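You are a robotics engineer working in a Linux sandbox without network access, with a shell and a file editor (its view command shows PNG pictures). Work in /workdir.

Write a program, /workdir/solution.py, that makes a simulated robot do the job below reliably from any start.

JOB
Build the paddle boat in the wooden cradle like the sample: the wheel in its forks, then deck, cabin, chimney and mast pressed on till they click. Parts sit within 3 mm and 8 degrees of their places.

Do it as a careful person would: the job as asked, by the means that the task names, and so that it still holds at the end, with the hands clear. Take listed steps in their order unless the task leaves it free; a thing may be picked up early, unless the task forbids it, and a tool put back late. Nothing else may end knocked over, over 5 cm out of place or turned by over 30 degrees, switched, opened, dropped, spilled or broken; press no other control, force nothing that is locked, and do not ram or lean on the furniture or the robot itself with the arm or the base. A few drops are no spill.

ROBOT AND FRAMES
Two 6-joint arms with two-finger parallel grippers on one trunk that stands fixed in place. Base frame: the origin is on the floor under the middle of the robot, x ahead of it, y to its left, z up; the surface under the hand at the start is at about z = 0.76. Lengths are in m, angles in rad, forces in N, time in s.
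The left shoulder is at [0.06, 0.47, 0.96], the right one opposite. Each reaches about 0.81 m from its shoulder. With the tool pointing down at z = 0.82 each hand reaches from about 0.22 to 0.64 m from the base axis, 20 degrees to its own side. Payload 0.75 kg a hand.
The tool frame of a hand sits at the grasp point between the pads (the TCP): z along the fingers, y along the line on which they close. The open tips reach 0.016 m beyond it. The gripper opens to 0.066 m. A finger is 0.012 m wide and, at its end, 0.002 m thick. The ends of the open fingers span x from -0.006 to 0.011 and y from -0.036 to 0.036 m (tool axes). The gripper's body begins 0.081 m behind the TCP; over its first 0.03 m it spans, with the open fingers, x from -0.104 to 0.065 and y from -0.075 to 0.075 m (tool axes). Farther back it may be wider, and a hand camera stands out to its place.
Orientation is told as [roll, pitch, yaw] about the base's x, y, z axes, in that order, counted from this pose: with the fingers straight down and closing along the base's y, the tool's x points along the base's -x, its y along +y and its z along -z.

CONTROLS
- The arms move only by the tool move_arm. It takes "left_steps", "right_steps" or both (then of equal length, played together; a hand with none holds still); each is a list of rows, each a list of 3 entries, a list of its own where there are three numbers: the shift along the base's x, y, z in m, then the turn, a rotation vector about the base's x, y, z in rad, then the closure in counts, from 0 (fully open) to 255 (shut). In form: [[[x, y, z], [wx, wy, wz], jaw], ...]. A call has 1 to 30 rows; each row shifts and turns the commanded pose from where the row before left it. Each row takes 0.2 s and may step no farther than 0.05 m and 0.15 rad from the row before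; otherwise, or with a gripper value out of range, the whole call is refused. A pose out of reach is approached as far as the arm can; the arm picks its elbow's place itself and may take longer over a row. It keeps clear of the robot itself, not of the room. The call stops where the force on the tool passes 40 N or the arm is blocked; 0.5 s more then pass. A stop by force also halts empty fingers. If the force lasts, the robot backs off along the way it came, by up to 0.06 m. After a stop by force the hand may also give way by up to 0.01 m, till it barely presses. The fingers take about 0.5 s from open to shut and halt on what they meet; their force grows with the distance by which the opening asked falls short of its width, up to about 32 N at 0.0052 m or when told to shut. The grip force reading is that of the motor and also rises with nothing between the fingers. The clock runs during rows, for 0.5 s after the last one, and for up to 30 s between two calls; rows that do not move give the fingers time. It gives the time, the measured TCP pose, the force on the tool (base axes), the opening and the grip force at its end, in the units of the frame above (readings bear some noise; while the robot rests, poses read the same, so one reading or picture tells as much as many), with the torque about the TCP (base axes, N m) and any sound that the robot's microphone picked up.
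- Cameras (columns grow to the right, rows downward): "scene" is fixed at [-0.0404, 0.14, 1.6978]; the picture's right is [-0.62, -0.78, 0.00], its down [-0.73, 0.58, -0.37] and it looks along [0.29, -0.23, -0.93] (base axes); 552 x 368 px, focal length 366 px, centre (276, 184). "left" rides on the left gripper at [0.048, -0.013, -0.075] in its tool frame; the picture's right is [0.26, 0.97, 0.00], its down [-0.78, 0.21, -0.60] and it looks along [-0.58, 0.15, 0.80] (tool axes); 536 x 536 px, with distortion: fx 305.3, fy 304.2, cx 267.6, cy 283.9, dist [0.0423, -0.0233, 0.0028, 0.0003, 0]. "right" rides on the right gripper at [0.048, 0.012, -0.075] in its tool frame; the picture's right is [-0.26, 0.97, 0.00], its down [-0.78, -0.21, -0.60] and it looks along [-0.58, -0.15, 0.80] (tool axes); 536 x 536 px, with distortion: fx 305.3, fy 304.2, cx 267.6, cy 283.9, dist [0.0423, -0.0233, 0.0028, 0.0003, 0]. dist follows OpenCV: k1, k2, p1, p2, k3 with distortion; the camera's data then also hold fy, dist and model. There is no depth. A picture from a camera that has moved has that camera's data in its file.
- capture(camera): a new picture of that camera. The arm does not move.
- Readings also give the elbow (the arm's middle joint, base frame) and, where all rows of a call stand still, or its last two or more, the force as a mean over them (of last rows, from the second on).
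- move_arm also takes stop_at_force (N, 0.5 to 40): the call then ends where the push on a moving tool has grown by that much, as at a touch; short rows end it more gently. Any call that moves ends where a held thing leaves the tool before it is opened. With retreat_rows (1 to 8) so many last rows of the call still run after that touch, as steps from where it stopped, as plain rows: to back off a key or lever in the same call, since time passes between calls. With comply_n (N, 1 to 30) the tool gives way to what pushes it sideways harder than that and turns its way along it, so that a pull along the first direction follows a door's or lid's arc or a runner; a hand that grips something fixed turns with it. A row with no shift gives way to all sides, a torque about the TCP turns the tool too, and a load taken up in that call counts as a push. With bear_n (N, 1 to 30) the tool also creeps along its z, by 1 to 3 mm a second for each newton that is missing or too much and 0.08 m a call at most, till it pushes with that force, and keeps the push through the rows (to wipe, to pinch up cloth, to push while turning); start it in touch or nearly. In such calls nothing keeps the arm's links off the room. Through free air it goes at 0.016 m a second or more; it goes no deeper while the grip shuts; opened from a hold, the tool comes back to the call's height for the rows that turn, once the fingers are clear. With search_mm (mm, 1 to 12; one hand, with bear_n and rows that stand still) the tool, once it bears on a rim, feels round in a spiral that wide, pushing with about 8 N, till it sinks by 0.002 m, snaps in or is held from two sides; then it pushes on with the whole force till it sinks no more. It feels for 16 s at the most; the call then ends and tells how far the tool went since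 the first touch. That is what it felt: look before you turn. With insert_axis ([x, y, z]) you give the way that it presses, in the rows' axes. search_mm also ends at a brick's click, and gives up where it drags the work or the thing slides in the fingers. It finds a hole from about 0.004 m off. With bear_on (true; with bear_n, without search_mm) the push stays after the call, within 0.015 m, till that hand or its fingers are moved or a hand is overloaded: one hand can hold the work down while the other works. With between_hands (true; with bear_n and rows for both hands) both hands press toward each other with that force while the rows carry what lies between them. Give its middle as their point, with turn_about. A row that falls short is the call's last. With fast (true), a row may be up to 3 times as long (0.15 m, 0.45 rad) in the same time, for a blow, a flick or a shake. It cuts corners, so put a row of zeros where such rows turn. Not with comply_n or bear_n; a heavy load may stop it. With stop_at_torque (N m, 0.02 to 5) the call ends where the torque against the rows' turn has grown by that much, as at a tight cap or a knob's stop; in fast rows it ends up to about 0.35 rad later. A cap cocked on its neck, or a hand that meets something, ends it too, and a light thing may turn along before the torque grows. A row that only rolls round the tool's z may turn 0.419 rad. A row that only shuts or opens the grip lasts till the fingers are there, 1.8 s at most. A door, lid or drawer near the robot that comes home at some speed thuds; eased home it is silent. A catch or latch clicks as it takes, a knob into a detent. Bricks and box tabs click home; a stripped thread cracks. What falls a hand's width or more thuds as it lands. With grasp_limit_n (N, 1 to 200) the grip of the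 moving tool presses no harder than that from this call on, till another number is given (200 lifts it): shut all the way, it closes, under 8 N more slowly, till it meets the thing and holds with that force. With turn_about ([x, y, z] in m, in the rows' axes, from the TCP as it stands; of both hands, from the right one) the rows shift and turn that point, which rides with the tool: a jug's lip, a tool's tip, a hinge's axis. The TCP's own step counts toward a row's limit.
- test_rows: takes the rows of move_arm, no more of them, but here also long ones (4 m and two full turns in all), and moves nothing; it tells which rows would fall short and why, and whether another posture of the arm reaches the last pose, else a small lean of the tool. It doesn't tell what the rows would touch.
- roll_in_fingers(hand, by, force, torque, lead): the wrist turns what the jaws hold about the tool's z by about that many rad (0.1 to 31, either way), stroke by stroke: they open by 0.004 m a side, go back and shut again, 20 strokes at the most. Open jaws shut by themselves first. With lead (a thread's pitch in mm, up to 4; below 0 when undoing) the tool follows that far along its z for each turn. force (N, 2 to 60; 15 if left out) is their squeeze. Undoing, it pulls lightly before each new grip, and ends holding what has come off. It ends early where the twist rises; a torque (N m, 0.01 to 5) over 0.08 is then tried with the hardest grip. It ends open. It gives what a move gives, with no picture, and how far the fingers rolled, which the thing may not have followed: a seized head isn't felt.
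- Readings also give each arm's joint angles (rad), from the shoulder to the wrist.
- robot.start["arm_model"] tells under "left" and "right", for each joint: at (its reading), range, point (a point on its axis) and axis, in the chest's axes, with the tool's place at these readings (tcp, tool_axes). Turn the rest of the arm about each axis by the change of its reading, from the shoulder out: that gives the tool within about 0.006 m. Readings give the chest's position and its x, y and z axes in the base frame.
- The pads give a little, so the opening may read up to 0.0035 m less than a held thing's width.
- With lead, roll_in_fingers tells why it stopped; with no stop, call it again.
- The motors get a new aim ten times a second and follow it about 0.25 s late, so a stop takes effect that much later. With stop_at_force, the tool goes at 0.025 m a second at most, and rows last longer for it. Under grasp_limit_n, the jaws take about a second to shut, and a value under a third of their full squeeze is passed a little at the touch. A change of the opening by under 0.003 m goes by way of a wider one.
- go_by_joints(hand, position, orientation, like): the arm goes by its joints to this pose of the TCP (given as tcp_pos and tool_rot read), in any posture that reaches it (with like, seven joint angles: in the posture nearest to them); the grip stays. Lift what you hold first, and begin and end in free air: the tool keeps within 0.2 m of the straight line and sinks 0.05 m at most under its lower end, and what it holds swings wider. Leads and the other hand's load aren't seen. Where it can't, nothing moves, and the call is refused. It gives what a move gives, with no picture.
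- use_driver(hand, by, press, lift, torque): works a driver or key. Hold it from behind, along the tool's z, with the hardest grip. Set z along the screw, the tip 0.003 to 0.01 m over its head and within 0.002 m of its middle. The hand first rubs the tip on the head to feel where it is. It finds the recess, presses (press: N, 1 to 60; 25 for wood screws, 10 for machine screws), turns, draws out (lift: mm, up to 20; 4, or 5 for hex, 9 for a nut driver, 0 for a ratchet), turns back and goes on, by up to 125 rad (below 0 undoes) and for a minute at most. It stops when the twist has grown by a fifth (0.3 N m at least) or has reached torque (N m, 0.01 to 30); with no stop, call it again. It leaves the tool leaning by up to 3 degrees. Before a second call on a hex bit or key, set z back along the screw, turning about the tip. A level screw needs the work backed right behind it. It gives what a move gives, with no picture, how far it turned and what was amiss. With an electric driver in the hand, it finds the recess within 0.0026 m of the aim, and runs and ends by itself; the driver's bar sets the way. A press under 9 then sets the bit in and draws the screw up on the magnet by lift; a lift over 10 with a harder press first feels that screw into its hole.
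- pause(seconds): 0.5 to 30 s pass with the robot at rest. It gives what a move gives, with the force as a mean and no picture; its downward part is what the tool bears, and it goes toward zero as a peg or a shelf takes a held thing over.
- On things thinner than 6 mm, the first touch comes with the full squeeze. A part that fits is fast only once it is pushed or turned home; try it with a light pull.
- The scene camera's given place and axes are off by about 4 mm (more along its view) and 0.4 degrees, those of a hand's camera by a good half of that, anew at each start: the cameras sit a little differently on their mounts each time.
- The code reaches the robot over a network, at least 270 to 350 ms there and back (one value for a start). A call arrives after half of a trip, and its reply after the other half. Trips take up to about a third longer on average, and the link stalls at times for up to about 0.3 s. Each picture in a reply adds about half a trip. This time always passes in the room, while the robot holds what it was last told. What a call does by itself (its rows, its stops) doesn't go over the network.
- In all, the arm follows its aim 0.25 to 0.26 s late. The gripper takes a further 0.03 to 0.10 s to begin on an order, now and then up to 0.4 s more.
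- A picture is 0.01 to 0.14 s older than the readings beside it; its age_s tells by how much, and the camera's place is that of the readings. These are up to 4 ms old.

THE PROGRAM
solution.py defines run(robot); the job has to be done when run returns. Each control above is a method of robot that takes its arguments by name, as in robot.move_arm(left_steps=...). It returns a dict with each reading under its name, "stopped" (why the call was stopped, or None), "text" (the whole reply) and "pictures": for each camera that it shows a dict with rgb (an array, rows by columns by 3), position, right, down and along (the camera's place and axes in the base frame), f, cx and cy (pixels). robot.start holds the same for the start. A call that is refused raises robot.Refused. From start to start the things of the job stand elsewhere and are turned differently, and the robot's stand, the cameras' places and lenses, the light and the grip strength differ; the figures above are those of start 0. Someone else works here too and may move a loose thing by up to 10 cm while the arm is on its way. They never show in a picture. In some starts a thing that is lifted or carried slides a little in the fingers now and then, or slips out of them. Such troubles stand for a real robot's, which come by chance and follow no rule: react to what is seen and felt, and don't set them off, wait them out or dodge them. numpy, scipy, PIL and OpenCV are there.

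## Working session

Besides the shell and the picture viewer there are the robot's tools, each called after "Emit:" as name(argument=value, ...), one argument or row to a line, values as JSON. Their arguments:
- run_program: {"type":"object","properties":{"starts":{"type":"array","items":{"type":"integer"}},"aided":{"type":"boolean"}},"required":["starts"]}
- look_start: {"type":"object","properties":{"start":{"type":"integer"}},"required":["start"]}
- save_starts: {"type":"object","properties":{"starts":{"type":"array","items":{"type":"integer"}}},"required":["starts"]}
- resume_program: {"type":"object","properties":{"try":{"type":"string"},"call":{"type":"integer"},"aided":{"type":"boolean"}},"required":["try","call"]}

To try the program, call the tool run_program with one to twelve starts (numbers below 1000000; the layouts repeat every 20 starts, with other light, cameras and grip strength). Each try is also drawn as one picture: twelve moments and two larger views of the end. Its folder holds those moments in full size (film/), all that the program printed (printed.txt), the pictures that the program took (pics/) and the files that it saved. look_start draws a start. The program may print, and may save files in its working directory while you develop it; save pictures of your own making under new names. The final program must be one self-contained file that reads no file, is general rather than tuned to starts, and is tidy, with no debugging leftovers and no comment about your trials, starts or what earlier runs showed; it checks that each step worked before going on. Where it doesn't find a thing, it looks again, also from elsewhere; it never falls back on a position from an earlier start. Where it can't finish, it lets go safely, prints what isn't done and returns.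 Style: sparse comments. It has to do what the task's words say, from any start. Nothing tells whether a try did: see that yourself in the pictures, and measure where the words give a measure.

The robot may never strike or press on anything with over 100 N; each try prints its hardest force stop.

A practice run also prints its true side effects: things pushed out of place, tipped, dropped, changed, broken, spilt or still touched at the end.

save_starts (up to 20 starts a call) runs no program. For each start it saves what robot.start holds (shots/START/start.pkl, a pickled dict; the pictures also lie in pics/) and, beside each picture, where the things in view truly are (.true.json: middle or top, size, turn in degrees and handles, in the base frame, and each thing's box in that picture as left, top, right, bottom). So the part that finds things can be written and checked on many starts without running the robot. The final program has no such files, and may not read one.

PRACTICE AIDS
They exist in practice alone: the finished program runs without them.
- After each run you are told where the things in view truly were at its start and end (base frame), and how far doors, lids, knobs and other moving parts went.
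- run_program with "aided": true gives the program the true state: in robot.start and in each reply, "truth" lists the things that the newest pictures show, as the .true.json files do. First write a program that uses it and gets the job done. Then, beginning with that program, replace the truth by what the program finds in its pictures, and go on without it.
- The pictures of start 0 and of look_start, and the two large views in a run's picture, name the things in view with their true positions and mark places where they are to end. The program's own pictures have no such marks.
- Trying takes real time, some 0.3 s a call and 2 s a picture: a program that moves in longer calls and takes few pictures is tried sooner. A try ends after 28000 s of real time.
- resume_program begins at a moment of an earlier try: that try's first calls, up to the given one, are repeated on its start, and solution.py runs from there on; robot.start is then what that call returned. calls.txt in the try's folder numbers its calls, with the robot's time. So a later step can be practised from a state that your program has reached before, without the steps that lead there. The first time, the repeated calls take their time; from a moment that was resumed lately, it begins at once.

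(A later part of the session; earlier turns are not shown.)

```bash
cd /workdir; cat src/f_plan.py; cat src/b_parts.py
```

```text
# ---------------------------------------------------------------- which hand holds a part how

BACK, GRAZE = 55.0, 1.7
SPARE = np.array([0.06, 0.06, 0.22, 0.1, 0.07, 0.12])
MOST_TILT, LEANS = 43 * DEG, (0, 20, -20, 36, -36)
HANDOVER_COST, RELAY_COST = 4.0, 4.5


class Way:
    """An arm's grip on a part that is at T, to take it from there or to leave it there."""

    def __init__(self, arm, grip, T, twin, cost, final=False):
        self.arm, self.grip, self.pose, self.twin = arm, grip, T, twin
        self.cost, self.final = cost, final
        self.hand = T @ twin @ grip.pose
        self.opening = None

    def doubt(self, part):
        return part.doubt(self.grip.pose, self.pose)


class Plan:
    """A pick and an end; between them a meeting of the hands, if the end is the other arm's."""

    def __init__(self, cost, pick, end, meeting=None):
        self.cost, self.pick, self.end, self.meeting = cost, pick, end, meeting


class Planner:
    def __init__(self, world, part):
        self.world, self.part = world, part
        self.meetings = {}
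        self.fittings = self.ways(world.home(part), [g for g in part.grips if g.fits], True)

    @staticmethod
    def effort(arm, H, spare=SPARE):
        """The strain of having the hand at H and backing away from there; None if it is out of reach."""
        angles = [arm.solve(T) for T in (H, H @ shift(z=-BACK), shift(z=40) @ H)]
        if any(q is None or not arm.allows(q, spare) for q in angles):
            return None
        return (arm.strain(angles[0]) + arm.strain(angles[1])) / 2

    def ways(self, T, grips, final=False, holder=None, twins=None):
        out = []
        for twin, grip in itertools.product(twins or self.part.twins, grips):
            H = T @ twin @ grip.pose
            tilt = np.arccos(np.clip(-H[2, 2], -1, 1))
            if tilt > MOST_TILT or abs(H[2, 1]) > 0.3:
                continue
            for arm in [holder] if holder else self.world.arms:
                effort = self.effort(arm, H, 0.03 if holder else SPARE)
                if effort is not None:
                    cost = grip.cost + effort + (tilt / DEG / (22 if final else 30)) ** 2 + (H[2, 1] / 0.12) ** 2
                    out.append(Way(arm, grip, T, twin, cost + self.part.doubt(grip.pose, T), final))
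        return sorted(out, key=lambda way: way.cost)

    def has_room(self, way):
        """Chooses the opening for a way and adds the cost of a tight spot."""
        if way.opening is None:
            way.opening, best = 0, 99.0
            world, grip = self.world, way.grip
            narrow = min(round(grip.width + 11), 66)
            openings = [(round(grip.opening), 0), (narrow, 0.7), (narrow - 4, 2 + 2 * way.final)]
            but = [self.part] + [t for t in world.parts if way.final and world.on_cradle(t)]
            low = shift(z=GRAZE) @ way.hand
            can_shut = way.final or world.room(hand_shape(round(grip.width) + 2), low, but) > 0
            for opening, cost in openings if can_shut else ():
                hand = hand_shape(opening)
                if cost >= best or apply(low, hand.corners)[:, 2].min() < TABLE or world.room(hand, low, but) <= 0:
                    continue
                room = min(world.room(hand, shift(z=4) @ low @ shift(z=-d), but) for d in (0, 12, 30, BACK))
                cost += 6 * max(0, 1 - room / 7.5) ** 2 if way.final else 3 * max(0, 1 - room / 5.5) ** 2
                clear = world.least_on(world.uncluttered, apply(low, np.outer((0.5, -0.5), opening * Y)))
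                cost += 4 * max(0, 1 - clear / 10)
                if room > 0.8 and cost < best and not way.arm.is_held_back(hand, way.hand):
                    way.opening, best = opening, cost
            way.cost += best
        return way.opening > 0

    def meeting(self, giver, taker):
        """Where and how two hands can both hold the part: the cost, its pose and the twin for the taker."""
        key = (giver.arm, giver.grip, taker.grip)
        if key not in self.meetings:
            twins = self.part.twins[::max(len(self.part.twins) // 8, 1)]
            found = (self.meeting_place(giver, taker, twin) for twin in twins)
            self.meetings[key] = min((m for m in found if m), key=lambda m: m[0], default=None)
        return self.meetings[key]

    def meeting_place(self, giver, taker, twin):
        A, B = giver.grip.pose, twin @ taker.grip.pose
        first, second = hand_shape(round(giver.grip.width + 14)), hand_shape(round(taker.grip.opening))
        apart = min(distance(first, A, second, B @ shift(z=-d)) for d in (0, 15, 35))
        if angle_between(A[:3, 2], B[:3, 2]) < 75 * DEG or apart < 5:
            return None
        across = unit(A[:3, 2] - B[:3, 2]) * -giver.arm.sign
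        up = -unit(A[:3, 2] + B[:3, 2] + 0.01 * A[:3, 0])
        up = unit(up - across * (up @ across))
        level, middle, found = np.array([cross(across, up), across, up]), (A[:3, 3] + B[:3, 3]) / 2, []
        for yaw, roll, pitch in itertools.product((0, -30, 30), (0, -20, 20), range(-150, 181, 30)):
            R = rot_z(yaw * DEG) @ rot_x(roll * DEG) @ rot_y(pitch * DEG) @ level
            if max(R[2] @ A[:3, 2], R[2] @ B[:3, 2]) > 0.1:
                continue
            for x, height in itertools.product((0, 70), (95, 130, 170)):
                T = pose(R, (self.world.cradle.pose[0, 3] + x, 0, TABLE + height) - R @ middle)
                efforts = [self.effort(giver.arm, T @ A), self.effort(taker.arm, T @ B)]
                if None not in efforts:
                    found.append((sum(efforts) + height / 100 + 2 * max(0, 1 - apart / 12), T))
        for cost, T in sorted(found, key=lambda t: t[0]):
            shapes = [(first, T @ A), (second, T @ B), (second, T @ B @ shift(z=-BACK)), (self.part.shape, T)]
            if all(self.world.room(s, S, [self.part]) > 25 and apply(S, s.corners)[:, 2].min() > TABLE + 55
                   for s, S in shapes):
                return cost, T, twin
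        return None

    def best(self, picks, ends, limit=40.0, handover=True):
        """The cheapest plan from one of the picks to one of the ends."""
        best = None
        for pick in picks:
            for end in ends:
                if end.arm is pick.arm and end.grip is pick.grip and pick.cost + end.cost < limit:
                    if self.has_room(pick) and self.has_room(end) and pick.cost + end.cost < limit:
                        best = Plan(pick.cost + end.cost, pick, end)
                        limit = best.cost
        if handover and picks and ends and picks[0].cost + ends[0].cost + HANDOVER_COST < limit:
            givers, takers = self.shortlist(picks), self.shortlist(ends)
            pairs = [(a.cost + b.cost + HANDOVER_COST, a, b) for a in givers for b in takers if a.arm is not b.arm]
            for cost, pick, end in sorted(pairs, key=lambda t: t[0])[:60]:
                meeting = self.meeting(pick, end) if cost + 2 < limit else None
                if meeting and cost + meeting[0] < limit:
                    best = Plan(cost + meeting[0], pick, end, (meeting[1] @ inv(pick.twin), pick.twin @ meeting[2]))
                    limit = best.cost
        return best

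    def shortlist(self, ways):
        """For each arm, the best few ways with different grips that have room."""
        out = {}
        for way in ways:
            key = (way.arm, way.grip)
            if key not in out and sum(arm is way.arm for arm, _ in out) < 8 and self.has_room(way):
                out[key] = way
        return list(out.values())

    def spots(self, avoid):
        """Poses in which the part can be laid on the bare table, the handiest first."""
        world, part, out = self.world, self.part, []
        rests = part.rests[:2 if part is world.mast else 1]
        for x, y, spare in world.bare_spots(part):
            turns = (0,) if part.round and part is not world.wheel else range(0, 360, 30)
            for R, degrees in itertools.product(rests, turns):
                T = part.resting(rot_z(degrees * DEG) @ R, x, y, TABLE)
                if avoid is None or not world.alike(part, T, avoid, 30, 25):
                    reach = max(norm(np.array([x, y]) - arm.shoulder[:2]) for arm in world.arms)
                    out.append((reach / 60 + 3 * max(0, 1 - spare / 40), T))
        out = [t for t in sorted(out, key=lambda t: t[0]) if world.is_bare(part, t[1])]
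        return [T for _, T in out[:60]]

    def relay(self, picks, limit, avoid):
        """The cheapest plan that lays the part down where it can then be taken and fitted."""
        best, found = None, []
        grips = list({way.grip for way in self.shortlist(picks)})
        for T in self.spots(avoid):
            onward = self.best(self.ways(T, self.part.grips), self.fittings, limit - RELAY_COST)
            if onward:
                found.append((onward.cost + RELAY_COST, T))
                plan = self.best(picks, self.ways(T, grips), limit - found[-1][0], handover=False)
                if plan:
                    best, limit = plan, plan.cost + found[-1][0]
        for cost, T in sorted(found, key=lambda t: t[0])[:0 if best else 4]:
            plan = self.best(picks, self.ways(T, self.part.grips), limit - cost)
            if plan:
                best, limit = plan, plan.cost + cost
        return best

    @staticmethod
    def grip_as_held(arm):
        S = inv(arm.grip)
        return Grip(S[:3, 3], S[:3, 1], S[:3, 2], arm.width, min(arm.width + 22, 66), False)

    def way_as_held(self, arm, poses, final=False):
        """The best way to leave the held part at one of these poses as it sits in the fingers, or None."""
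        grip = self.grip_as_held(arm)
        ways = sorted((way for T in poses for way in self.ways(T, [grip], final, arm)), key=lambda way: way.cost)
        return min(itertools.islice(filter(self.has_room, ways), 12), key=lambda way: way.cost, default=None)

    def way_down(self, arm):
        """How to leave the held part on the table: as it lies best, or else as it hangs."""
        world, part = self.world, self.part
        way = self.way_as_held(arm, self.spots(None))
        hanging = DOWNWARD @ arm.grip[:3, :3]
        level = TABLE + max(2.5 - apply(arm.grip, part.shape.corners)[:, 2].max(), 0)
        here = arm.hand()[:2, 3]
        for x, y, _ in sorted(world.bare_spots(part), key=lambda s: norm(s[:2] - here) - 4 * min(s[2], 40)):
            poses = [part.resting(rot_z(a * DEG) @ hanging, x, y, level) for a in range(0, 360, 30)]
            way = way or self.way_as_held(arm, [T for T in poses if world.is_bare(part, T)])
            if way:
                return way
        raise Trouble(f"there is no room to put the {part.name} down")

    def boxed_in(self):
        """Whether the boat, once built, would leave no room to take the part from where it lies."""
        boat = self.world.sample.shape, self.world.cradle.pose
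        picks = filter(self.has_room, self.ways(self.part.pose, self.part.grips))
        return all(distance(hand_shape(way.opening), way.hand, *boat) < 3 for way in picks)

    def ridge(self):
        """Points on the part's top along its length, each with the height of the underside there."""
        shape, T, out = self.part.shape, self.part.pose, []
        size = shape.high - shape.low
        length = size.max() * np.eye(3)[size.argmax()]
        for share in np.linspace(-0.42, 0.42, 11) if size.max() > 60 else (0, -0.2, 0.2):
            point = shape.middle * UP + share * length
            top, under = (100 - 100 * shape.first_hit(point + 100 * s * T[2, :3], point[None])[0][0] for s in (1, -1))
            if min(top, under) > -20:
                out.append((apply(T, point) + top * UP, apply(T, point)[2] - under))
        return out

    def pinches_at(self, top, under):
        """Makeshift grips across the part at a point of its ridge, at any turn."""
        part, back, out = self.part, inv(self.part.pose), []
        lie = np.arctan2(*part.pose[1::-1, (part.shape.high - part.shape.low).argmax()])
        pads = np.array(list(itertools.product((-4.5, 0, 4.5), np.arange(-33.0, 34), (-1.5, -5, -10, -16))))
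        for turn, lean in itertools.product(range(0, 360, 18), LEANS):
            height = max(under + 1.2 + abs(lean) / 15, top[2] - 21)
            H = back @ pose(attitude(lie + turn * DEG, lean * DEG), (*top[:2], height))
            within = pads[part.shape.depth(apply(H, pads)) < 0, 1]
            if len(within) and 4 < np.ptp(within) < 55:
                width, H = np.ptp(within) + 1, H @ shift(y=(within.min() + within.max()) / 2)
                touching = min(np.sum(within < within.min() + 2), np.sum(within > within.max() - 2))
                cost = 1.5 + 3 / touching + norm(H[:3, 3] - part.shape.middle) / 30
                grip = Grip(H[:3, 3], H[:3, 1], H[:3, 2], width, min(width + 16, 66), False, cost)
                grip.leeway = max(width - 3, 4)
                if distance(hand_shape(round(grip.opening)), grip.pose, part.shape, np.eye(4)) > 2:
                    out.append(grip)
        for grip in out:
            grip.cost += min(grip.width - min(g.width for g in out), 6) / 3
        return out

    def pinches(self):
        grips = [grip for point in self.ridge() for grip in self.pinches_at(*point)]
        return self.ways(self.part.pose, grips, twins=[np.eye(4)])

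    def plan(self, aside=False):
        """How to fit the part, or to bring it nearer to that; with aside, how to lay it out of the way.

        Where no end is found, the plan is a pick alone; where no hand can grip the part, there is none.
        """
        picks = self.ways(self.part.pose, self.part.grips)
        plan = None if aside else self.best(picks, self.fittings)
        if plan is None or plan.cost > RELAY_COST + 2 + 6 * (plan.meeting is not None):
            plan = self.relay(picks, plan.cost if plan else 40.0, self.part.pose) or plan
        if plan is None or plan.pick.doubt(self.part) > 3:
            picks = [way for way in picks + self.pinches() if way.doubt(self.part) < 4]
            pick = min(self.shortlist(sorted(picks, key=lambda way: way.cost)), key=lambda way: way.cost, default=None)
            return Plan(pick.cost, pick, None) if pick else None
        return plan

    def drag(self):
        """The arm, the pose of its shut fingertips on the part and the step that draws it into the open, or None."""
        world, part, middle = self.world, self.part, self.part.middle()
        steps, hands = [], []
        spots = [np.array([x, y, middle[2]]) for x, y, spare in world.bare_spots(part) if spare > 8]
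        for spot in sorted(spots, key=lambda p: norm(p - middle))[:25]:
            step = unit(spot - middle) * np.clip(norm(spot - middle), 25, 50)
            room = min(world.room(part.shape, shift(*(s * step + 4 * UP)) @ part.pose, [part]) for s in (0.3, 0.6, 1))
            cost = 6 * max(0, 1 - room / 6) + min(norm(spot - arm.shoulder) for arm in world.arms) / 150
            cost += 3 * max(0, 1 - trunk_gap(part.shape, shift(*step) @ part.pose) / 60)
            steps.append((cost + norm(spot - middle) / 40, step))
        for (top, _), turn, lean in itertools.product(self.ridge(), range(0, 360, 30), LEANS):
            H = pose(attitude(turn * DEG, lean * DEG), top)
            cost = norm(top - middle) / 15 + (lean / 25) ** 2 + 2 * abs(H[:3, 0] @ part.pose[:3, 2])
            hands.append((cost + part.doubt(inv(part.pose) @ H, part.pose), H))
        hands = [H for _, H in sorted(hands, key=lambda t: t[0]) if world.room(hand_shape(0), H, [part]) > 2]
        for _, step in sorted(steps, key=lambda t: t[0])[:6]:
            for H, arm in itertools.product(hands, world.arms):
                poses = [shift(*v) @ H for v in (step, step / 2, ORIGIN, 30 * UP)]
                if all(self.effort(arm, T) is not None and world.room(hand_shape(0), T, [part]) > 2
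                       and not arm.is_held_back(hand_shape(0), T) for T in poses):
                    return arm, H, step
        return None


# ---------------------------------------------------------------- the things

RED, GREEN, YELLOW, BLUE, ORANGE, PURPLE, WOOD, BLACK = range(8)
# hue, its spread below and above, least saturation
HUES = {RED: (0, 22, 10, 0.25), GREEN: (133, 33, 28, 0.22), YELLOW: (47, 7, 19, 0.33), BLUE: (218, 17, 20, 0.24),
        ORANGE: (19, 8, 6, 0.27), PURPLE: (272, 25, 28, 0.2), WOOD: (33, 8, 8, 0.28)}
TABLE = 760.0
PLATE = 10.0
# The boat's frame: x towards the bow, origin in the middle of the hull's bottom.
OUTLINE = np.array([[-40.4, -27], [34.7, -27], [61, -17.8], [79.5, 0], [61, 17.8], [34.7, 27], [-40.4, 27]])
RIM, DECK_TOP, SLOT_X, SLOT_Z = 27.8, 33.7, -63.6, 18.7
CHIMNEY_X, CABIN_X, MAST_X = -25.5, 10.65, 48.8


def hull_shape():
    inner = inset(OUTLINE, 2.65)
    solids = [loft(at_height(inset(OUTLINE, 3.15), 0), at_height(OUTLINE, 5.3), RED)]
    solids += [prism([OUTLINE[k - 1], OUTLINE[k], inner[k], inner[k - 1]], 5.3, RIM, RED) for k in range(7)]
    for y0, y1 in ((27, 21.25), (-27, -21.25)):
        solids.append(box(-79.5, -40.4, y0, y1, 8.0, SLOT_Z, RED))
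        for end, way in ((-79.5, -1), (-40.4, 1)):
            x = SLOT_X + 3.4 * way
            side = [(end, SLOT_Z), (x, SLOT_Z), (x, RIM - 1.6), (x + 1.6 * way, RIM), (end, RIM)]
            solids.append(loft([(x, y0, z) for x, z in side], [(x, y1, z) for x, z in side], RED))
    return Shape(solids, step=2.5)


def deck_shape():
    plug = inset(OUTLINE, 3.0)
    solids = [prism(OUTLINE, -5.3, 0, YELLOW), prism(plug, -10.6, -5.3, YELLOW),
              loft(at_height(inset(OUTLINE, 5.1), -12.7), at_height(plug, -10.6), YELLOW),
              box(-79.5, -40.4, 21.3, 27, -5.3, 0, YELLOW), box(-79.5, -40.4, -27, -21.3, -5.3, 0, YELLOW)]
    socket = at_height(rectangle(CABIN_X - 10.76, CABIN_X + 10.76, -8.66, 8.66), 0)
    holes = [ring_edges(4.6, 0, CHIMNEY_X), ring_edges(3.6, 0, MAST_X), loop_edges(socket)]
    return Shape(solids, [(edges, YELLOW) for edges in holes], step=2.5)


def wheel_shape():
    solids = [blank(cylinder(16.8, -15.3, 15.3, GREEN))]
    for s in (1, -1):
        solids += [cylinder(19.1, s * 15.3, s * 17.3, GREEN), cylinder(6.4, s * 17.3, s * 19.9, GREEN),
                   cylinder(2.4, s * 19.9, s * 28, GREEN)]
    return Shape(solids, step=1.5)


def cabin_shape():
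    plug, windows = rectangle(-10.1, 10.1, -8.2, 8.2), []
    for k, s in itertools.product(range(4), (1, -1)):
        out, half = ((18, 15.8), (15.8, 18))[k % 2]
        a, b, low, high = 0.178 * half, 0.855 * half, 8.3, 20.0
        lines = [[(out, s * (a + 2), z), (out, s * (b - 2), z)] for z in (low, high)]
        lines += [[(out, s * y, low + 2), (out, s * y, high - 2)] for y in (a, b)]
        windows.append((np.array(lines) @ rot_z(k * np.pi / 2).T, BLUE))
    return Shape([rounded(box(-18, 18, -15.8, 15.8, 0, 26.9, BLUE), 0.8),
                  rounded(box(-20, 20, -18, 18, 26.9, 29.5, BLUE), 0.8),
                  prism(plug, -3.8, 0, BLUE),
                  loft(at_height(inset(plug, 1.5), -5.8), at_height(plug, -3.8), BLUE)], windows, 1.5)


def chimney_shape():
    return Shape([cylinder(8.75, 0, 30.3, ORANGE), cylinder(9.3, 30.3, 38.3, BLACK),
                  cylinder(3.4, -5.5, 0, ORANGE)], step=1.2)


def mast_shape():
    flag = [(0, 36.6), (-26.2, 47.6), (0, 58.6)]
    return Shape([cylinder(3.2, 2.7, 60.4, PURPLE), cylinder(5.5, 0, 2.7, PURPLE), cylinder(2.6, -5.5, 0, PURPLE),
                  loft([(x, -0.8, z) for x, z in flag], [(x, 0.8, z) for x, z in flag], PURPLE)], step=1.2)


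def cradle_shape():
    def post(x, y, degrees, half):
        side = [(0, 0), (8.7, 0), (8.7, 14.1), (4.5, 14.1), (0, 9.6)]
        solid = loft([(u, -half, z) for u, z in side], [(u, half, z) for u, z in side], WOOD)
        return solid.moved(pose(rot_z(degrees * DEG), (x, y, 0)))

    solids, marks = [box(-95.3, 99.1, -44.8, 44.8, -PLATE, 0, WOOD)], []
    for s in (1, -1):
        solids += [post(-31.6, s * 27.9, s * 90, 6.8), post(26.3, s * 27.9, s * 90, 6.8),
                   post(-80.5, s * 24, 180, 4.85), post(70.5, s * 9.6, s * 47, 5.8)]
        marks += [(ring_edges(3.2, 0.3, x, s * y, 12), WOOD) for x, y in ((-60.3, 37), (86.8, 35))]
    return Shape(solids, marks, step=2.5)


def rack_shape():
    holes = [(ring_edges(4.5, 0, -25.1), WOOD), (ring_edges(3.6, 0, 25.1), WOOD)]
    return Shape([box(-45.1, 45.1, -17.9, 17.9, -13.6, 0, WOOD)], holes, step=2.5)


def finger_solids(width):
    """The fingers in the hand's frame, whose origin lies between their tips."""
    solids = []
    for s in (1, -1):
        tip, near, far = s * width / 2, s * (width / 2 + 6), s * (width / 2 + 28.6)
        wedge = loft(at_height(rectangle(-26.8, 17.2, near, far), -61.3),
                     at_height(rectangle(-4.95, 5, tip, tip + s * 1.8), 0), BLACK)
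        wedge.edges = wedge.edges[4:]
        knuckle = cylinder(8, 2.8, 23.5, BLACK).moved(pose(rot_x(-s * np.pi / 2), (23, near, -73)))
        solids += [wedge, blank(knuckle), blank(box(-28, 24, near + 2.5 * s, far, -97, -61.3, BLACK))]
    return solids


@functools.cache
def hand_shape(width):
    """The fingers, their rail, the camera, the motor and the wrist."""
    body = [(-28, 22, -76, 76, -128, -97), (20, 63, -28, 28, -115, -84), (-108, -25, -42, 42, -160, -97),
            (-35, 30, -35, 35, -250, -128)]
    return Shape(finger_solids(width) + [box(*sides, BLACK) for sides in body], step=5)


class Grip:
    """A way to hold a part: the hand's pose in the part's frame and the opening to come with."""

    def __init__(self, point, closing, coming, width, opening, fits, cost=0.0):
        y, z = unit(closing), unit(coming)
        self.pose = pose(np.c_[cross(y, z), y, z], point)
        self.width, self.opening, self.fits, self.cost = width, opening, fits, cost
        self.leeway = 3.5 + 0.05 * width


def grips_about(closing, degrees, point, width, opening, fits, beyond=0.0, cost=0.0):
    """Grips from above the part, tilted about the closing line, with the camera on either side."""
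    out = []
    for a in degrees:
        coming = rot(unit(closing) * a * DEG) @ -UP
        tips = np.array(point, float) + beyond * coming
        out += [Grip(tips, s * np.array(closing), coming, width, opening, fits, cost) for s in (1, -1)]
    return out


X, Y = np.eye(3)[:2]
TILTS = (0, 10, -10, 20, -20, 30, -30, 40, -40)
UNDER = (180, 160, -160, 140, -140)
ASIDE = (90, -90, 70, -70, 110, -110)


def hull_grips():
    out = grips_about(Y, TILTS, (-3, 0, 15), 53.1, 66, True)
    for x in (-25, 20):
        out += grips_about(Y, UNDER, (x, 0, 13), 53.1, 66, False)
        out += grips_about(Y, (0, 20, -20), (x, 0, 15), 53.1, 66, False)
        out += [Grip((x, s * 17, 13.8), k * UP, -s * Y, 27, 46, False, 1) for s in (1, -1) for k in (1, -1)]
    return out


def boat_grips():
    return [g for x in (0, -20, 20) for g in grips_about(Y, TILTS[:7], (x, 0, 17), 53.1, 66, True, cost=abs(x) / 30)]


def deck_grips():
    out = []
    for x in (0, -25, 22):
        out += grips_about(Y, TILTS, (x, 0, -4.3), 53.1, 66, True, cost=abs(x) / 50)
        out += grips_about(Y, UNDER, (x, 0, -1.8), 53.1, 66, False)
    return out


def wheel_grips():
    return [Grip((-13, 0, 0), UP, X, 33.8, 50, True)] + grips_about(Y, (0, 25), (0, 0, 10), 37, 58, False)


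def cabin_grips():
    out = []
    for closing, width, cost in ((Y, 31.6, 0), (X, 36, 0.2)):
        out += grips_about(closing, TILTS, (0, 0, 9), width, width + 22, True, cost=cost)
        out += grips_about(closing, ASIDE + UNDER + (55, -55), (0, 0, 11), width - 0.5, width + 22, False)
    return out


def chimney_grips():
    out = grips_about(Y, (0, 10, 20, 30, 40), (0, 0, 21), 17.4, 40, True)
    for z, cost in ((10, 0), (22, 0.4)):
        out += grips_about(Y, (90, 70, 110), (0, 0, z), 17.4, 36, False, beyond=4, cost=cost)
    return out + grips_about(Y, (180, 160), (0, 0, 12), 17.4, 40, False)


def mast_grips():
    out = grips_about(Y, TILTS[:7], (0, 0, 48), 6, 26, True)
    for a in range(0, 180, 6):
        for z, cost in ((21, 0), (14.5, 0.4), (27, 0.3), (31, 0.7)):
            out += grips_about(rot_z(a * DEG) @ X, ASIDE[:4], (0, 0, z), 6, 22, False, beyond=2.6, cost=cost)
    return out


class Thing:
    """Something on the table. downs are the directions in its own frame in which it can lie."""

    def __init__(self, name, shape, colours, downs=(-UP,), home=None, grips=(), spins=1, ends=1):
        self.name, self.shape, self.colours = name, shape, colours
        self.rests = [turn_onto(unit(d), -UP) for d in downs]
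        self.home, self.grips = home, grips
        self.twins = [pose(rot_x(np.pi * e) @ rot_z(2 * np.pi * k / spins)) for e in range(ends) for k in range(spins)]
        self.round = spins > 2
        self.pose = None
        self.stay = None
        self.in_place = self.clicked = False
        self.tried, self.misses = [], 0

    def middle(self, T=None):
        return apply(self.pose if T is None else T, self.shape.middle)

    def note_try(self, held, T):
        self.tried.append((held, self.middle(T)))

    def doubt(self, held, T):
        """The cost of a hand's pose in the thing's frame that was tried in vain, above all with the thing at T."""
        return sum(2 if norm(place - self.middle(T)) < 15 else 0.2 for S, place in self.tried
                   if norm(S[:3, 3] - held[:3, 3]) < 5 and abs(S[:3, 1] @ held[:3, 1]) > 0.9)

    def resting(self, R, x, y, level):
        """The pose with this turn in which its middle is over x, y and it stands on the level."""
        middle = R @ self.shape.middle
        return pose(R, (x - middle[0], y - middle[1], level - (self.shape.corners @ R[2]).min()))


def make_parts():
    """The parts in the order in which they are fitted."""
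    on_deck = [shift(x, 0, DECK_TOP + z) for x, z in ((0, 0), (CABIN_X, 0.4), (CHIMNEY_X, 0), (MAST_X, 0))]
    cabin_downs = (-UP, UP, (1, 0, -0.08), (0, 1, -0.08), (0.58, 0, -0.81), (0, 0.6, -0.8))
    mast_downs = [(-np.sin(a * DEG), np.cos(a * DEG), 0.04) for a in (6, 174, -40, -90, -140, 35, 145)]
    mast_downs.append((-0.917, 0, -0.4))
    return [
        Thing("hull", hull_shape(), [RED], (-UP, UP, Y, -Y), np.eye(4), hull_grips()),
        Thing("wheel", wheel_shape(), [GREEN], (X, (0.54, 0, -0.84)),
              pose(rot_x(np.pi / 2), (SLOT_X, 0, SLOT_Z + 2.4)), wheel_grips(), 36, 2),
        Thing("deck", deck_shape(), [YELLOW], (-UP, UP), on_deck[0], deck_grips()),
        Thing("cabin", cabin_shape(), [BLUE], cabin_downs, on_deck[1], cabin_grips(), 2),
        Thing("chimney", chimney_shape(), [ORANGE, BLACK], (-UP, (1, 0, -0.016), UP), on_deck[2],
              chimney_grips(), 24),
        Thing("mast", mast_shape(), [PURPLE], mast_downs, on_deck[3], mast_grips())]


def sample_shape(parts):
    stand = Shape([box(-70.7, 70.7, -27.6, 27.6, -20.5, 0, WOOD)])
    return joined([(p.shape, p.home) for p in parts] + [(stand, np.eye(4))], 2.5)
```

```bash
cd /workdir; cat src/d_arm.py; cat dev/t27.py dev/t28.py; cat dev/ed.py
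```

```text
# ---------------------------------------------------------------- the arms

JOINTS = [0, 1, 3, 4, 5, 6]
DOWNWARD = np.diag([-1.0, 1.0, -1.0])
TIPS = shift(3.2, 0, 16.3)
# A joint comes to rest short of its command by its play, and gives way to the arm's weight.
PLAY = np.array([0.0027, 0.0185, 0.0075, 0.0023, 0.0032, 0.003])
SAG = np.array([0.0, 0.0225, 0.009, 0.14, 0.035, 0.0])
STIFFNESS = np.array([500.0, 500, 500, 100, 100, 100])
RUN_UP = np.array([0.008, 0.025, 0.015, 0.01, 0.01, 0.012])
DRIFT = np.array([0.0, 0.0, 0.0, 0.0, -0.0027, 0.0])
LIFT = np.array([0.0, -1.0, 0.0, 0.0, 1.0, 0.0])
# The robot's own trunk: the slab that the arms stand on, and their feet.
TRUNK = Shape([box(-200, 184, -650, 650, 700, 837, BLACK)]
              + [cylinder(90, 837, 1000, BLACK).moved(shift(60, y)) for y in (470, -470)], step=50)


class Trouble(Exception):
    """A step did not work; the job goes on from what is then seen."""


class Link:
    """The robot, with its latest readings."""

    def __init__(self, robot):
        self.robot, self.reading = robot, robot.start
        self.snaps = self.pops = 0

    def call(self, control, **arguments):
        try:
            self.reading = getattr(self.robot, control)(**arguments)
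        except self.robot.Refused as why:
            raise Trouble(f"the robot refused a move: {why}")
        heard = str(self.reading.get("heard"))
        self.snaps += heard.count("snap") + heard.count("click")
        self.pops += heard.count("pop")
        dbg(self.reading.get("heard") and "  heard " + heard, self.reading["stopped"])
        return self.reading

    def picture(self, camera):
        return self.robot.capture(camera=camera)["pictures"][camera]


def jaw_counts(width):
    return int(np.clip(round(255 * (1 - width / 66)), 0, 255))


def trunk_gap(shape, T):
    return float(TRUNK.depth(apply(T, shape.spots)).min())


def attitude(yaw, lean=0.0):
    """The hand's turn: pointing down, leant away from its camera, then turned about the vertical."""
    return rot_z(yaw) @ rot_y(-lean) @ DOWNWARD


class Arm:
    def __init__(self, link, side):
        self.link, self.side = link, side
        start = link.robot.start
        model = start["arm_model"][side]
        chest = pose(np.array(start["chest axes"]).T, 1000 * np.array(start["chest position"]))
        self.at = np.array(model["at"])[JOINTS]
        self.limits = np.array(model["range"])[JOINTS] + [0.12, -0.12]
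        self.limits[2, 0], self.limits[4, 0] = 0.3, 0.3
        self.points = apply(chest, 1000 * np.array(model["point"])[JOINTS])
        self.axes = unit(np.array(model["axis"])[JOINTS] @ chest[:3, :3].T)
        u, _, vt = np.linalg.svd(np.array(model["tool_axes"]).T)
        self.tcp = chest @ pose(u @ vt, 1000 * np.array(model["tcp"]))
        self.shoulder = self.points[1]
        self.wrist = apply(inv(self.tcp), self.points[4])
        self.offsets, self.tool = np.zeros(6), TIPS
        self.sign = np.sign(self.shoulder[1])
        self.camera = inv(self.tcp_read()) @ View(start["pictures"][side]).pose
        self.mount, self.known = inv(TIPS) @ self.camera, None
        self.aim, self.jaw = self.q, 0
        self.held = self.grip = self.taken = None

    def tcp_read(self):
        turn, place = (self.link.reading[self.side + key] for key in ("_tool_rot", "_tcp_pos"))
        return pose(Rotation.from_euler("xyz", turn).as_matrix() @ DOWNWARD, 1000 * np.array(place))

    def angles_at(self, T):
        """The joint angles as a reading of the TCP tells them, which is finer than their own reading."""
        q = np.array(self.link.reading[self.side + "_joint angles"])[JOINTS]
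        for _ in range(2):
            here, axes, points = self.chain(q)
            q = q + np.linalg.solve(np.c_[np.cross(axes, here[:3, 3] - points), axes].T, gap(T, here))
        return q

    @property
    def q(self):
        if self.known is None or self.known[0] is not self.link.reading:
            self.known = self.link.reading, self.angles_at(self.tcp_read())
        return self.known[1].copy()

    @property
    def width(self):
        return 1000 * self.link.reading[self.side + "_gripper_width"]

    @property
    def borne(self):
        """The upward push on the hand."""
        return self.link.reading[self.side + "_force"][2]

    def chain(self, q):
        """The TCP's pose and the joints' axes and places at these angles."""
        R, p = np.eye(3), np.zeros(3)
        axes, points = np.zeros((6, 3)), np.zeros((6, 3))
        for k in range(6):
            axes[k], points[k] = R @ self.axes[k], R @ self.points[k] + p
            R = R @ rot(self.axes[k] * (q[k] - self.at[k]))
            p = points[k] - R @ self.points[k]
        return pose(R, p) @ self.tcp, axes, points

    def hand(self, q=None):
        """Where the fingertips truly are at these readings."""
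        return self.chain((self.q if q is None else q) + self.offsets)[0] @ self.tool

    def jacobian(self, q, point):
        _, axes, points = self.chain(q + self.offsets)
        return np.c_[np.cross(axes, point - points), axes].T

    def solve(self, H):
        """The readings at which the hand is at H, with the elbow up, or None."""
        T = H @ inv(self.tool)
        a, d = self.axes, np.zeros(6)
        upper, fore = self.points[2] - self.shoulder, self.points[4] - self.points[2]
        goal = apply(T, self.wrist) - self.shoulder
        bend = (goal @ goal - upper @ upper - fore @ fore) / (2 * norm(upper) * norm(fore))
        if abs(bend) > 1:
            return None
        d[0] = turn_about(a[0], upper + fore, goal)
        d[2] = np.arccos(bend) - turn_about(a[2], upper, fore)
        R1, R3 = rot(a[0] * d[0]), rot(a[2] * d[2])
        d[1] = turn_about(a[1], upper + R3 @ fore, R1.T @ goal)
        M = (R1 @ rot(a[1] * d[1]) @ R3).T @ T[:3, :3] @ self.tcp[:3, :3].T
        d[4] = np.arccos(np.clip(a[3] @ M @ a[5], -1, 1)) - turn_about(a[4], a[3], a[5])
        R5 = rot(a[4] * d[4])
        d[3] = turn_about(a[3], R5 @ a[5], M @ a[5])
        d[5] = turn_about(a[5], a[4], (rot(a[3] * d[3]) @ R5).T @ M @ a[4])
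        q = wrap(self.at + d - self.offsets)
        return q if self.allows(q) else None

    def allows(self, q, margin=0.0):
        return bool(((q > self.limits[:, 0] + margin) & (q < self.limits[:, 1] - margin)).all())

    def is_held_back(self, shape, H):
        """Whether the robot, which goes by its readings, would keep the hand from H to clear its trunk."""
        return trunk_gap(shape, self.chain(self.reach(H))[0] @ TIPS) < -2

    def strain(self, q):
        """How awkward a posture is."""
        return float((max(0, 1.35 - q[2]) / 0.35) ** 2 + (max(0, 0.7 - q[4]) / 0.35) ** 2
                     + (max(0, q[4] - 1.9) / 0.2) ** 2 + (q[3] / 2.2) ** 2 + (q[5] / 2.7) ** 6)

    def sag(self, q):
        T, axes, points = self.chain(q)
        masses = ((points[2], 2, 0.9), (points[4], 4, 0.9), (apply(T, (0, 0, -110)), 6, 1.0))
        return SAG * [sum(m * cross(p - points[k], UP) @ axes[k] for p, last, m in masses if k < last) / 1000
                      for k in range(6)]

    def send(self, aims, **options):
        """Plays commanded joint angles, a row or more for each."""
        rows, last = [], self.chain(self.aim)[0]
        for a, b in zip([self.aim] + aims, aims):
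            step = gap(self.chain(b)[0], last)
            n = int(max(norm(step[:3]) / 46, norm(step[3:]) / 0.138)) + 1
            for k in range(1, n + 1):
                T = self.chain(a + (b - a) * k / n)[0]
                step, last = gap(T, last), T
                rows.append([(step[:3] / 1000).tolist(), step[3:].tolist(), self.jaw])
        for k in range(0, len(rows), 30):
            reply = self.link.call("move_arm", **{self.side + "_steps": rows[k:k + 30]}, **options)
            if reply["stopped"]:
                self.aim = self.q
                raise Trouble("the arm was stopped: " + reply["stopped"])
        self.aim = aims[-1]

    def follow(self, path, trust=1.0, drift=0.0):
        """Moves through these readings, leading each joint by its play. Learns from where the joints end."""
        last, aims, way = self.q, [], np.zeros(6)
        for q in path:
            way = np.clip(way + (q - last) / 0.0006, -1, 1)
            aims.append(q + self.sag(q) + PLAY * way - drift)
            last = q
        self.send(aims + aims[-1:])
        lead = self.aim - self.q - self.sag(self.q)
        likely = np.where(np.abs(way) == 1, PLAY * way, np.clip(lead, -PLAY, PLAY))
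        self.aim = self.aim + trust * (likely - lead)

    def lower(self, path):
        """Goes down through these readings, to end in touch."""
        self.follow(path, 0, DRIFT)

    def eased(self, a, b, speed):
        """Readings from a to b along which the hand starts and ends gently; speed in mm a row."""
        steps = [gap(self.hand(a + (b - a) * (k + 1) / 4), self.hand(a + (b - a) * k / 4)) for k in range(4)]
        n = int(1.25 * 4 * max(max(norm(s[:3]) / speed, norm(s[3:]) / 0.135) for s in steps)) + 1
        t = np.arange(1, n + 1) / n
        return [a + (b - a) * s for s in 0.5 * t + 0.5 * (3 * t * t - 2 * t ** 3)]

    def line(self, H, speed=12.0, trust=1.0):
        """Moves the hand straight to H."""
        here = self.hand()
        step = gap(H, here)
        n = int(max(norm(step[:3]) / speed, norm(step[3:]) / 0.1)) + 1
        self.follow([self.reach(nudged(here, step * k / n)) for k in range(1, n + 1)], trust)

    def back_off(self, by, speed=10.0):
        """Draws the hand back along its fingers, or as nearly so as the arm can."""
        here = self.hand()
        inward = unit(self.shoulder - here[:3, 3]) * (1, 1, 0)
        ways = [unit(way + k * inward) for k in (0, 0.3, 1) for way in (-here[:3, 2], UP)]
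        ends = [shift(*(by * way)) @ here for way in ways]
        self.line(next((H for H in ends if self.solve(H) is not None), ends[0]), speed)

    def creep(self, goal, joints, rest=None):
        """Brings some joints to the goal with a run-up, since they stick over short steps; the others keep to rest."""
        q = self.q
        moving = np.isin(np.arange(6), joints)
        goal = np.where(moving, goal, q)
        way = np.where((goal >= q) | np.isin(np.arange(6), (1, 2)), 1, -1)
        start = goal - way * np.maximum(RUN_UP, way * (goal - q)) * moving
        path = [start] * 2 * bool(norm(start - q) > 1e-9) + [start + (goal - start) * s for s in (0.4, 0.75, 1)]
        self.follow(path, 0.6, 0.0 if rest is None else (q - rest) * ~moving)

    def trim(self, H, point, firm, joints):
        """The readings that bring the hand nearest to H by these joints alone, and the miss that is left."""
        q, P = self.q, shift(*point)
        for _ in range(2):
            here = self.hand(q) @ P
            J, r = self.jacobian(q, here[:3, 3])[:, joints], gap(H @ P, here)
            d = np.linalg.solve(J.T @ firm @ J, J.T @ firm @ r)
            q[joints] += d
        r = r - J @ d
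        return q, float(np.sqrt(r @ firm @ r))

    def poise(self, H, point, firm, above):
        """Brings the hand to rest above H, so that the shoulder alone lowers it to there, as finely as firm says."""
        P = shift(*point)
        off = gap(H @ P, self.hand() @ P)
        if norm(off[:2]) > 7 or norm(off[3:]) > 4 * DEG:
            self.line(shift(z=max(-off[2], above + 5)) @ H, 6)
        for attempt in range(9):
            if self.trim(H, point, firm, [1])[1] < 1 + 0.1 * attempt:
                return
            q, left = self.trim(H, point, firm, [1, 3, 4, 5])
            high = gap(self.hand(np.where(np.arange(6) == 1, self.q, q)) @ P, H @ P)[2]
            if left < 0.75 + 0.05 * attempt and high > 0.6 * above:
                self.creep(q, [k for k in (3, 4, 5) if abs(q[k] - self.q[k]) > 0.0008])
            else:
                q = self.reach(H)
                q[1] += above / self.jacobian(q, H[:3, 3])[2, 1]
                self.creep(q, range(6))

    def reach(self, H):
        q = self.solve(H)
        if q is None:
            raise Trouble("the place is out of reach")
        return q

    def push(self, q, point, force):
        """Makes a point of the hand, which was in touch at the readings q, bear down with about this force."""
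        torque = -force * self.jacobian(q, apply(self.hand(q), point))[2] / 1000
        self.send([q + self.sag(q) + torque / STIFFNESS + PLAY * np.clip(torque / STIFFNESS / PLAY, -1, 1)] * 3)

    def steered(self, H, point):
        """The readings to aim at so that the wrist slides a point, which is in touch, to its place at H."""
        q = self.trim(H, point, firmness((0.3, 0.3, 2), 2), [3, 4, 5])[0]
        return q + PLAY * np.clip((q - self.q) / 0.002, -1, 1)

    def wipe(self, step, force):
        """Moves by the step while bearing down."""
        rows = [[(s * step / 1000).tolist(), [0, 0, 0], self.jaw] for s in [0] * 3 + [1 / 8] * 8]
        self.link.call("move_arm", **{self.side + "_steps": rows}, bear_n=force)
        self.aim = self.q + self.sag(self.q)

    def set_jaw(self, width, relax=False):
        self.jaw, q = jaw_counts(width), self.q
        self.send([q + self.sag(q) if relax else self.aim] * 5)

    def view(self, picture=None):
        view = View(picture or self.link.picture(self.side))
        view.arm, view.q, view.opening = self, self.angles_at(view.pose @ inv(self.camera)), self.width
        return self.place_view(view)

    def place_view(self, view):
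        view.pose = self.hand(view.q) @ self.mount
        view.blind = grown(view.paint(finger_solids(view.opening), self.hand(view.q)), 2)
        return view

    def fit_mount(self, views):
        """Finds the camera's place on the hand from the outline of the fingers."""
        mount, firm = self.mount, firmness(2.5, 0.15)
        for reaches in ((25, 18, 12), (8, 5, 3, 2)):
            info, pull = np.zeros((6, 6)), np.zeros(6)
            for view in views:
                bare = copy.copy(view)
                bare.pose, bare.blind = mount, np.zeros_like(view.blind)
                camera = pose(None, mount[:3, 3])
                fingers = joined([(Shape(finger_solids(view.opening)), inv(camera))], 1.5)
                fit = Fit([bare], fingers, camera, firm, reaches)
                if fit.share > 0.4:
                    info += fit.info
                    pull += fit.info @ gap(fit.pose, camera)
            d = np.linalg.solve(info + firm, pull)
            mount = nudged(mount, -d)
        self.mount = mount
"""replays seek_held on logged cases; python t27.py OUT RUNS..."""
from st import *
out={}
for d in sum((sorted(glob.glob('/workdir/runs/'+a+'*')) for a in sys.argv[2:]),[]):
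    if not os.path.exists(d+'/log.pkl'): continue
    L=load(os.path.basename(d)); last=None; k=0
    for f in L['notes']:
        if f['kind']!='fit' or f['caller']!='fit_held' or f['name'] not in ('mast','chimney','cabin','deck','hull','wheel'): continue
        key=tuple(n for n,_ in f['views'])
        if key==last: continue
        last=key
        if f['name']!='mast':
            k+=1
            if k%3 or k>45: continue
        job=restore(L,max(key)); W=job.world; part=getattr(W,f['name']); arm=next((a for a in W.arms if a.held is part),None)
        if arm is None or (len(key)==1 and key[0]<max(x['n'] for x in L['notes'] if x['kind']=='state' and x['at']<=f['at'])): continue
        views=[]
        for n,P in f['views']:
            v=view_of(L,n); v.pose=P
            if len(views): v.blind|=grown(v.paint(hand_shape(round(arm.width)).solids,arm.hand()),2)
            views.append(v)
        others=others_of(f)+([(hand_shape(round(arm.width)),arm.hand())] if views[0].arm.side!=arm.side else [])
        W.fit_held=lambda views,part,hand,T,firm,others: Fit(views,part.shape,T,f['firm'],(16,11,7,5,3,2),others)
        t=time.time(); fit=W.seek_held(views,part,arm.hand(),f['start'],None,others)
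        out[os.path.basename(d),key]=(f['name'],fit.pose,fit.share,f['start'],time.time()-t,part.shape.middle)
pickle.dump(out,open(sys.argv[1],'wb'))
from k import *
A,B=(pickle.load(open(x,'rb')) for x in sys.argv[1:3]); n=0
for k in A:
    a,b=A[k],B[k]; g=gap(inv(a[1])@b[1],np.eye(4)); d=norm(apply(a[1],a[5])-apply(b[1],a[5])); n+=1
    if a[0] in('chimney','wheel'): g[5]=0
    if d>1 or norm(g[3:])>3*DEG: print(k,a[0],'moved %.1f'%d,mmdeg(g)[3:],'share %.2f %.2f'%(a[2],b[2]),'roll old %.0f new %.0f'%tuple(heading(inv(a[3])@x[1])/DEG for x in(a,b)),'shift old %.1f new %.1f'%tuple(norm(apply(x[1],a[5])-apply(a[3],a[5])) for x in(a,b)))
print(n,'time',np.mean([a[4] for a in A.values()]),np.mean([a[4] for a in B.values()]))
def edit(path,*pairs):
    path='/workdir/src/'+path; s=open(path).read()
    for a,b in pairs:
        assert s.count(a)==1,(path,a,s.count(a))
        s=s.replace(a,b)
    open(path,'w').write(s)
def between(path,a,b,new):
    path='/workdir/src/'+path; s=open(path).read(); i=s.index(a); j=s.index(b,i) if b else len(s)
    open(path,'w').write(s[:i]+new+s[j:])
```

```bash
cd /workdir/dev; cat k.py; cat st.py; rm -rf /workdir/keep/src056pre; cp -r /workdir/src /workdir/keep/src056pre
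(SRC=/workdir/keep/src055 nohup python t27.py /tmp/old.pkl 055_start6101 055_start6106 055_start6103 053_start6011 053_start6014 > /tmp/old.log 2>&1 &) ; (SRC=/workdir/keep/src056pre nohup python t27.py /tmp/new.pkl 055_start6101 055_start6106 055_start6103 053_start6011 053_start6014 > /tmp/new.log 2>&1 &) ; sleep 5; cat /tmp/old.log /tmp/new.log
```

```text
import glob,os,pickle,json,sys,time
for _f in sorted(glob.glob(os.environ.get('SRC','/workdir/src')+'/*.py')):
    exec(compile(open(_f).read(),_f,'exec'))
sys.path.insert(0,'/workdir/dev')
from zoom import tile
np.set_printoptions(precision=1,suppress=True,linewidth=200)
def draw(view,items,size=None,s=3,pad=15,box=None,others=(),text=None):
    lines=[Fit.outline(view,shape,T,list(others)+[o for o in items if o[0] is not shape]).match(2.5) for shape,T in items]
    return draw_lines(view,lines,size,s,pad,box,text)
def draw_lines(view,lines,size=None,s=3,pad=15,box=None,text=None):
    uv=np.concatenate([l.uv for l in lines]+[np.zeros((0,2))])
    if not len(uv): uv=np.array([[100.,100],[400,300]])
    lo=np.maximum(uv.min(0)-pad,0).astype(int); hi=np.minimum(uv.max(0)+pad,[view.width,view.height]).astype(int)
    if box is not None: lo,hi=np.array(box[:2]),np.array(box[2:])
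    if size: s=size/max(hi-lo)
    im=cv2.resize(np.ascontiguousarray(view.raw[lo[1]:hi[1],lo[0]:hi[0]]),None,fx=s,fy=s,interpolation=cv2.INTER_CUBIC)
    for line in lines:
      for u,r,w,o in zip(line.uv,line.rim,line.weight,line.offset):
        q=(u-lo+.5)*s-.5; good=w>0.1 and abs(o)<1.2
        col=((0,255,255) if r else (255,255,255)) if good else ((255,0,255) if r else (0,0,0))
        cv2.circle(im,(int(q[0]*4),int(q[1]*4)),4 if s>1.5 else 2,col,-1,cv2.LINE_AA,2)
    if text: cv2.putText(im,text,(3,12),0,0.42,(0,0,0),3); cv2.putText(im,text,(3,12),0,0.42,(255,255,0),1)
    return im
def save(ims,cols,name='/workdir/pics/z.png'): cv2.imwrite(name,tile(ims,cols)[...,::-1])
def start(n): return pickle.load(open(f'/workdir/shots/{n}/start.pkl','rb'))
def truth(n):
    T={}
    for c in('scene','left','right'):
        for t in json.load(open(f'/workdir/shots/{n}/pics/000_{c}.true.json'))['things']: T[t['name'].split()[-1]]=t
    return T
def load(run):
    d=(glob.glob(f'/workdir/runs/{run}')+glob.glob(f'/workdir/runs/{run}*'))[0]; L=pickle.load(open(d+'/log.pkl','rb')); L['dir']=d
    files=[f for f in sorted(glob.glob(d+'/pics/*.png'),key=lambda f:int(os.path.basename(f).split('_')[0])) if not os.path.basename(f).startswith('000')]
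    caps=[(k['camera'],r) for n,k,r in L['log'] if n=='capture']
    if len(files)>len(caps): files=[f for f in files if True][len(files)-len(caps):] if all(c in f for f,(c,_) in zip(files[len(files)-len(caps):],caps)) else files[:len(caps)]
    for f,(c,r) in zip(files,caps):
        assert c in f
        r['pictures'][c]['rgb']=np.ascontiguousarray(cv2.imread(f)[...,::-1])
    return L
def shots(L):
    """(index, camera, picture, reading) of each capture"""
    out=[]; r=L['start']
    for i,(n,k,rep) in enumerate(L['log']):
        if n=='capture': out.append((i,k['camera'],rep['pictures'][k['camera']],r))
        elif not isinstance(rep,str): r=rep
    return out
class Still:
    def __init__(s,L): s.start=L['start']
def residuals(W,thing=None):
    for st in W.stays:
        if thing is not None and st is not thing.stay: continue
        for arm,q,seen,w in st.sights:
            C=arm.hand(q)@arm.mount; r=gap(C@seen,st.pose); A=both_ways(C)
            print('  ',arm.side[0],np.round(r[:3],2),np.round(r[3:]/DEG,2),'chi2 %.1f'%(r@A@w@A.T@r))
np.set_printoptions(precision=2)
LOG=[]
def dbg(*a):
    a=[x for x in a if x is not None]
    if a and os.environ.get('DBG'): print(*[round(float(x),2) if isinstance(x,(float,np.floating)) else x for x in a])
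def mmdeg(g): return np.round(g/[1,1,1,DEG,DEG,DEG],1)
if os.path.exists('/workdir/pics/z.png'): os.remove('/workdir/pics/z.png')

def dbg2(*a):
    if os.environ.get('DBG')=='2': dbg(*a)
"""python st.py RUN "range(a,b)" size cols [full]: draws the fits that the run itself made"""
from k import *
def restore(L,n=None,state=None):
    s=state or next(x for x in L['notes'] if x['kind']=='state' and x['n']==n)
    job=Job(Still(L)); W=job.world; W.table=s['table']; W.uncluttered=s.get('uncluttered',None if W.table is None else np.full(W.table.shape,30.))
    job.link.reading=next((r for name,_,r in L['log'][:s['at']][::-1] if name!='capture' and not isinstance(r,str)),L['start'])
    for t in W.things:
        t.pose,stay,t.in_place=s['things'][t.name]
        if stay: t.stay=Stay(t.pose,firmness(.5,.3)); W.stays.append(t.stay)
    if s['boat'] is not None: W.grow_boat(s['boat']); W.boat.in_place=not s.get('adrift')
    for a in W.arms:
        for k_,v in s['arms'][a.side].items(): setattr(a,k_,v)
        a.held=next((p for p in W.parts if p.name==a.held),None)
    return job
def view_of(L,n,job=None):
    job=job or restore(L,n); i,c,p,r=shots(L)[n]
    if c=='scene': v=View(p)
    else:
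        old=job.link.reading; job.link.reading=r; v=job.arms[c=='right'].view(p); job.link.reading=old
    v.n=n; return v
PARTS=make_parts(); _B={}
SH={p.name:p.shape for p in PARTS}; SH.update(cradle=cradle_shape(),rack=rack_shape(),sample=sample_shape(PARTS))
def shape_of(name,f):
    if name!='boat': return SH.get(name)
    key=tuple(f['boat_parts'])
    if key not in _B: _B[key]=joined([(p.shape,p.home) for p in PARTS if p.colours[0] in key])
    return _B[key]
def others_of(f): return [(shape_of(n,f),S) for n,S in f['others'] if n]
def fits(L,**k): return [f for f in L['notes'] if f['kind']=='fit' and f['name'] and all(f[a]==b for a,b in k.items())]
def show(L,pics,size=300,cols=5,full=False,only=None):
    ims=[]
    for n in pics:
        if n>=len(shots(L)): break
        last={}; v=view_of(L,n)
        for f in fits(L):
            for m,P in f['views']:
                if m==n and (only is None or f['name'] in only):
                    o=last.get(f['name'])
                    if not o or f['caller']!=o[0]['caller'] or f['share']>=o[0]['share']: last[f['name']]=(f,P)
        lines=[]
        for f,P in last.values():
            v.pose=P; lines.append(Fit.outline(v,shape_of(f['name'],f),f['pose'],others_of(f)).match(2.5))
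        ims.append(draw_lines(v,lines,size,text=f'{n} '+' '.join(f"{k_[:3]} {f['share']:.2f}/{f['count']}" for k_,(f,_) in last.items()),box=(0,0,v.width,v.height) if full or not last else None))
    save(ims,cols)
if __name__=='__main__':
    a=sys.argv; show(load(a[1]),eval('list('+a[2]+')'),int(a[3]),int(a[4]),'full' in a,[x for x in a[5:] if x!='full'] or None)
```

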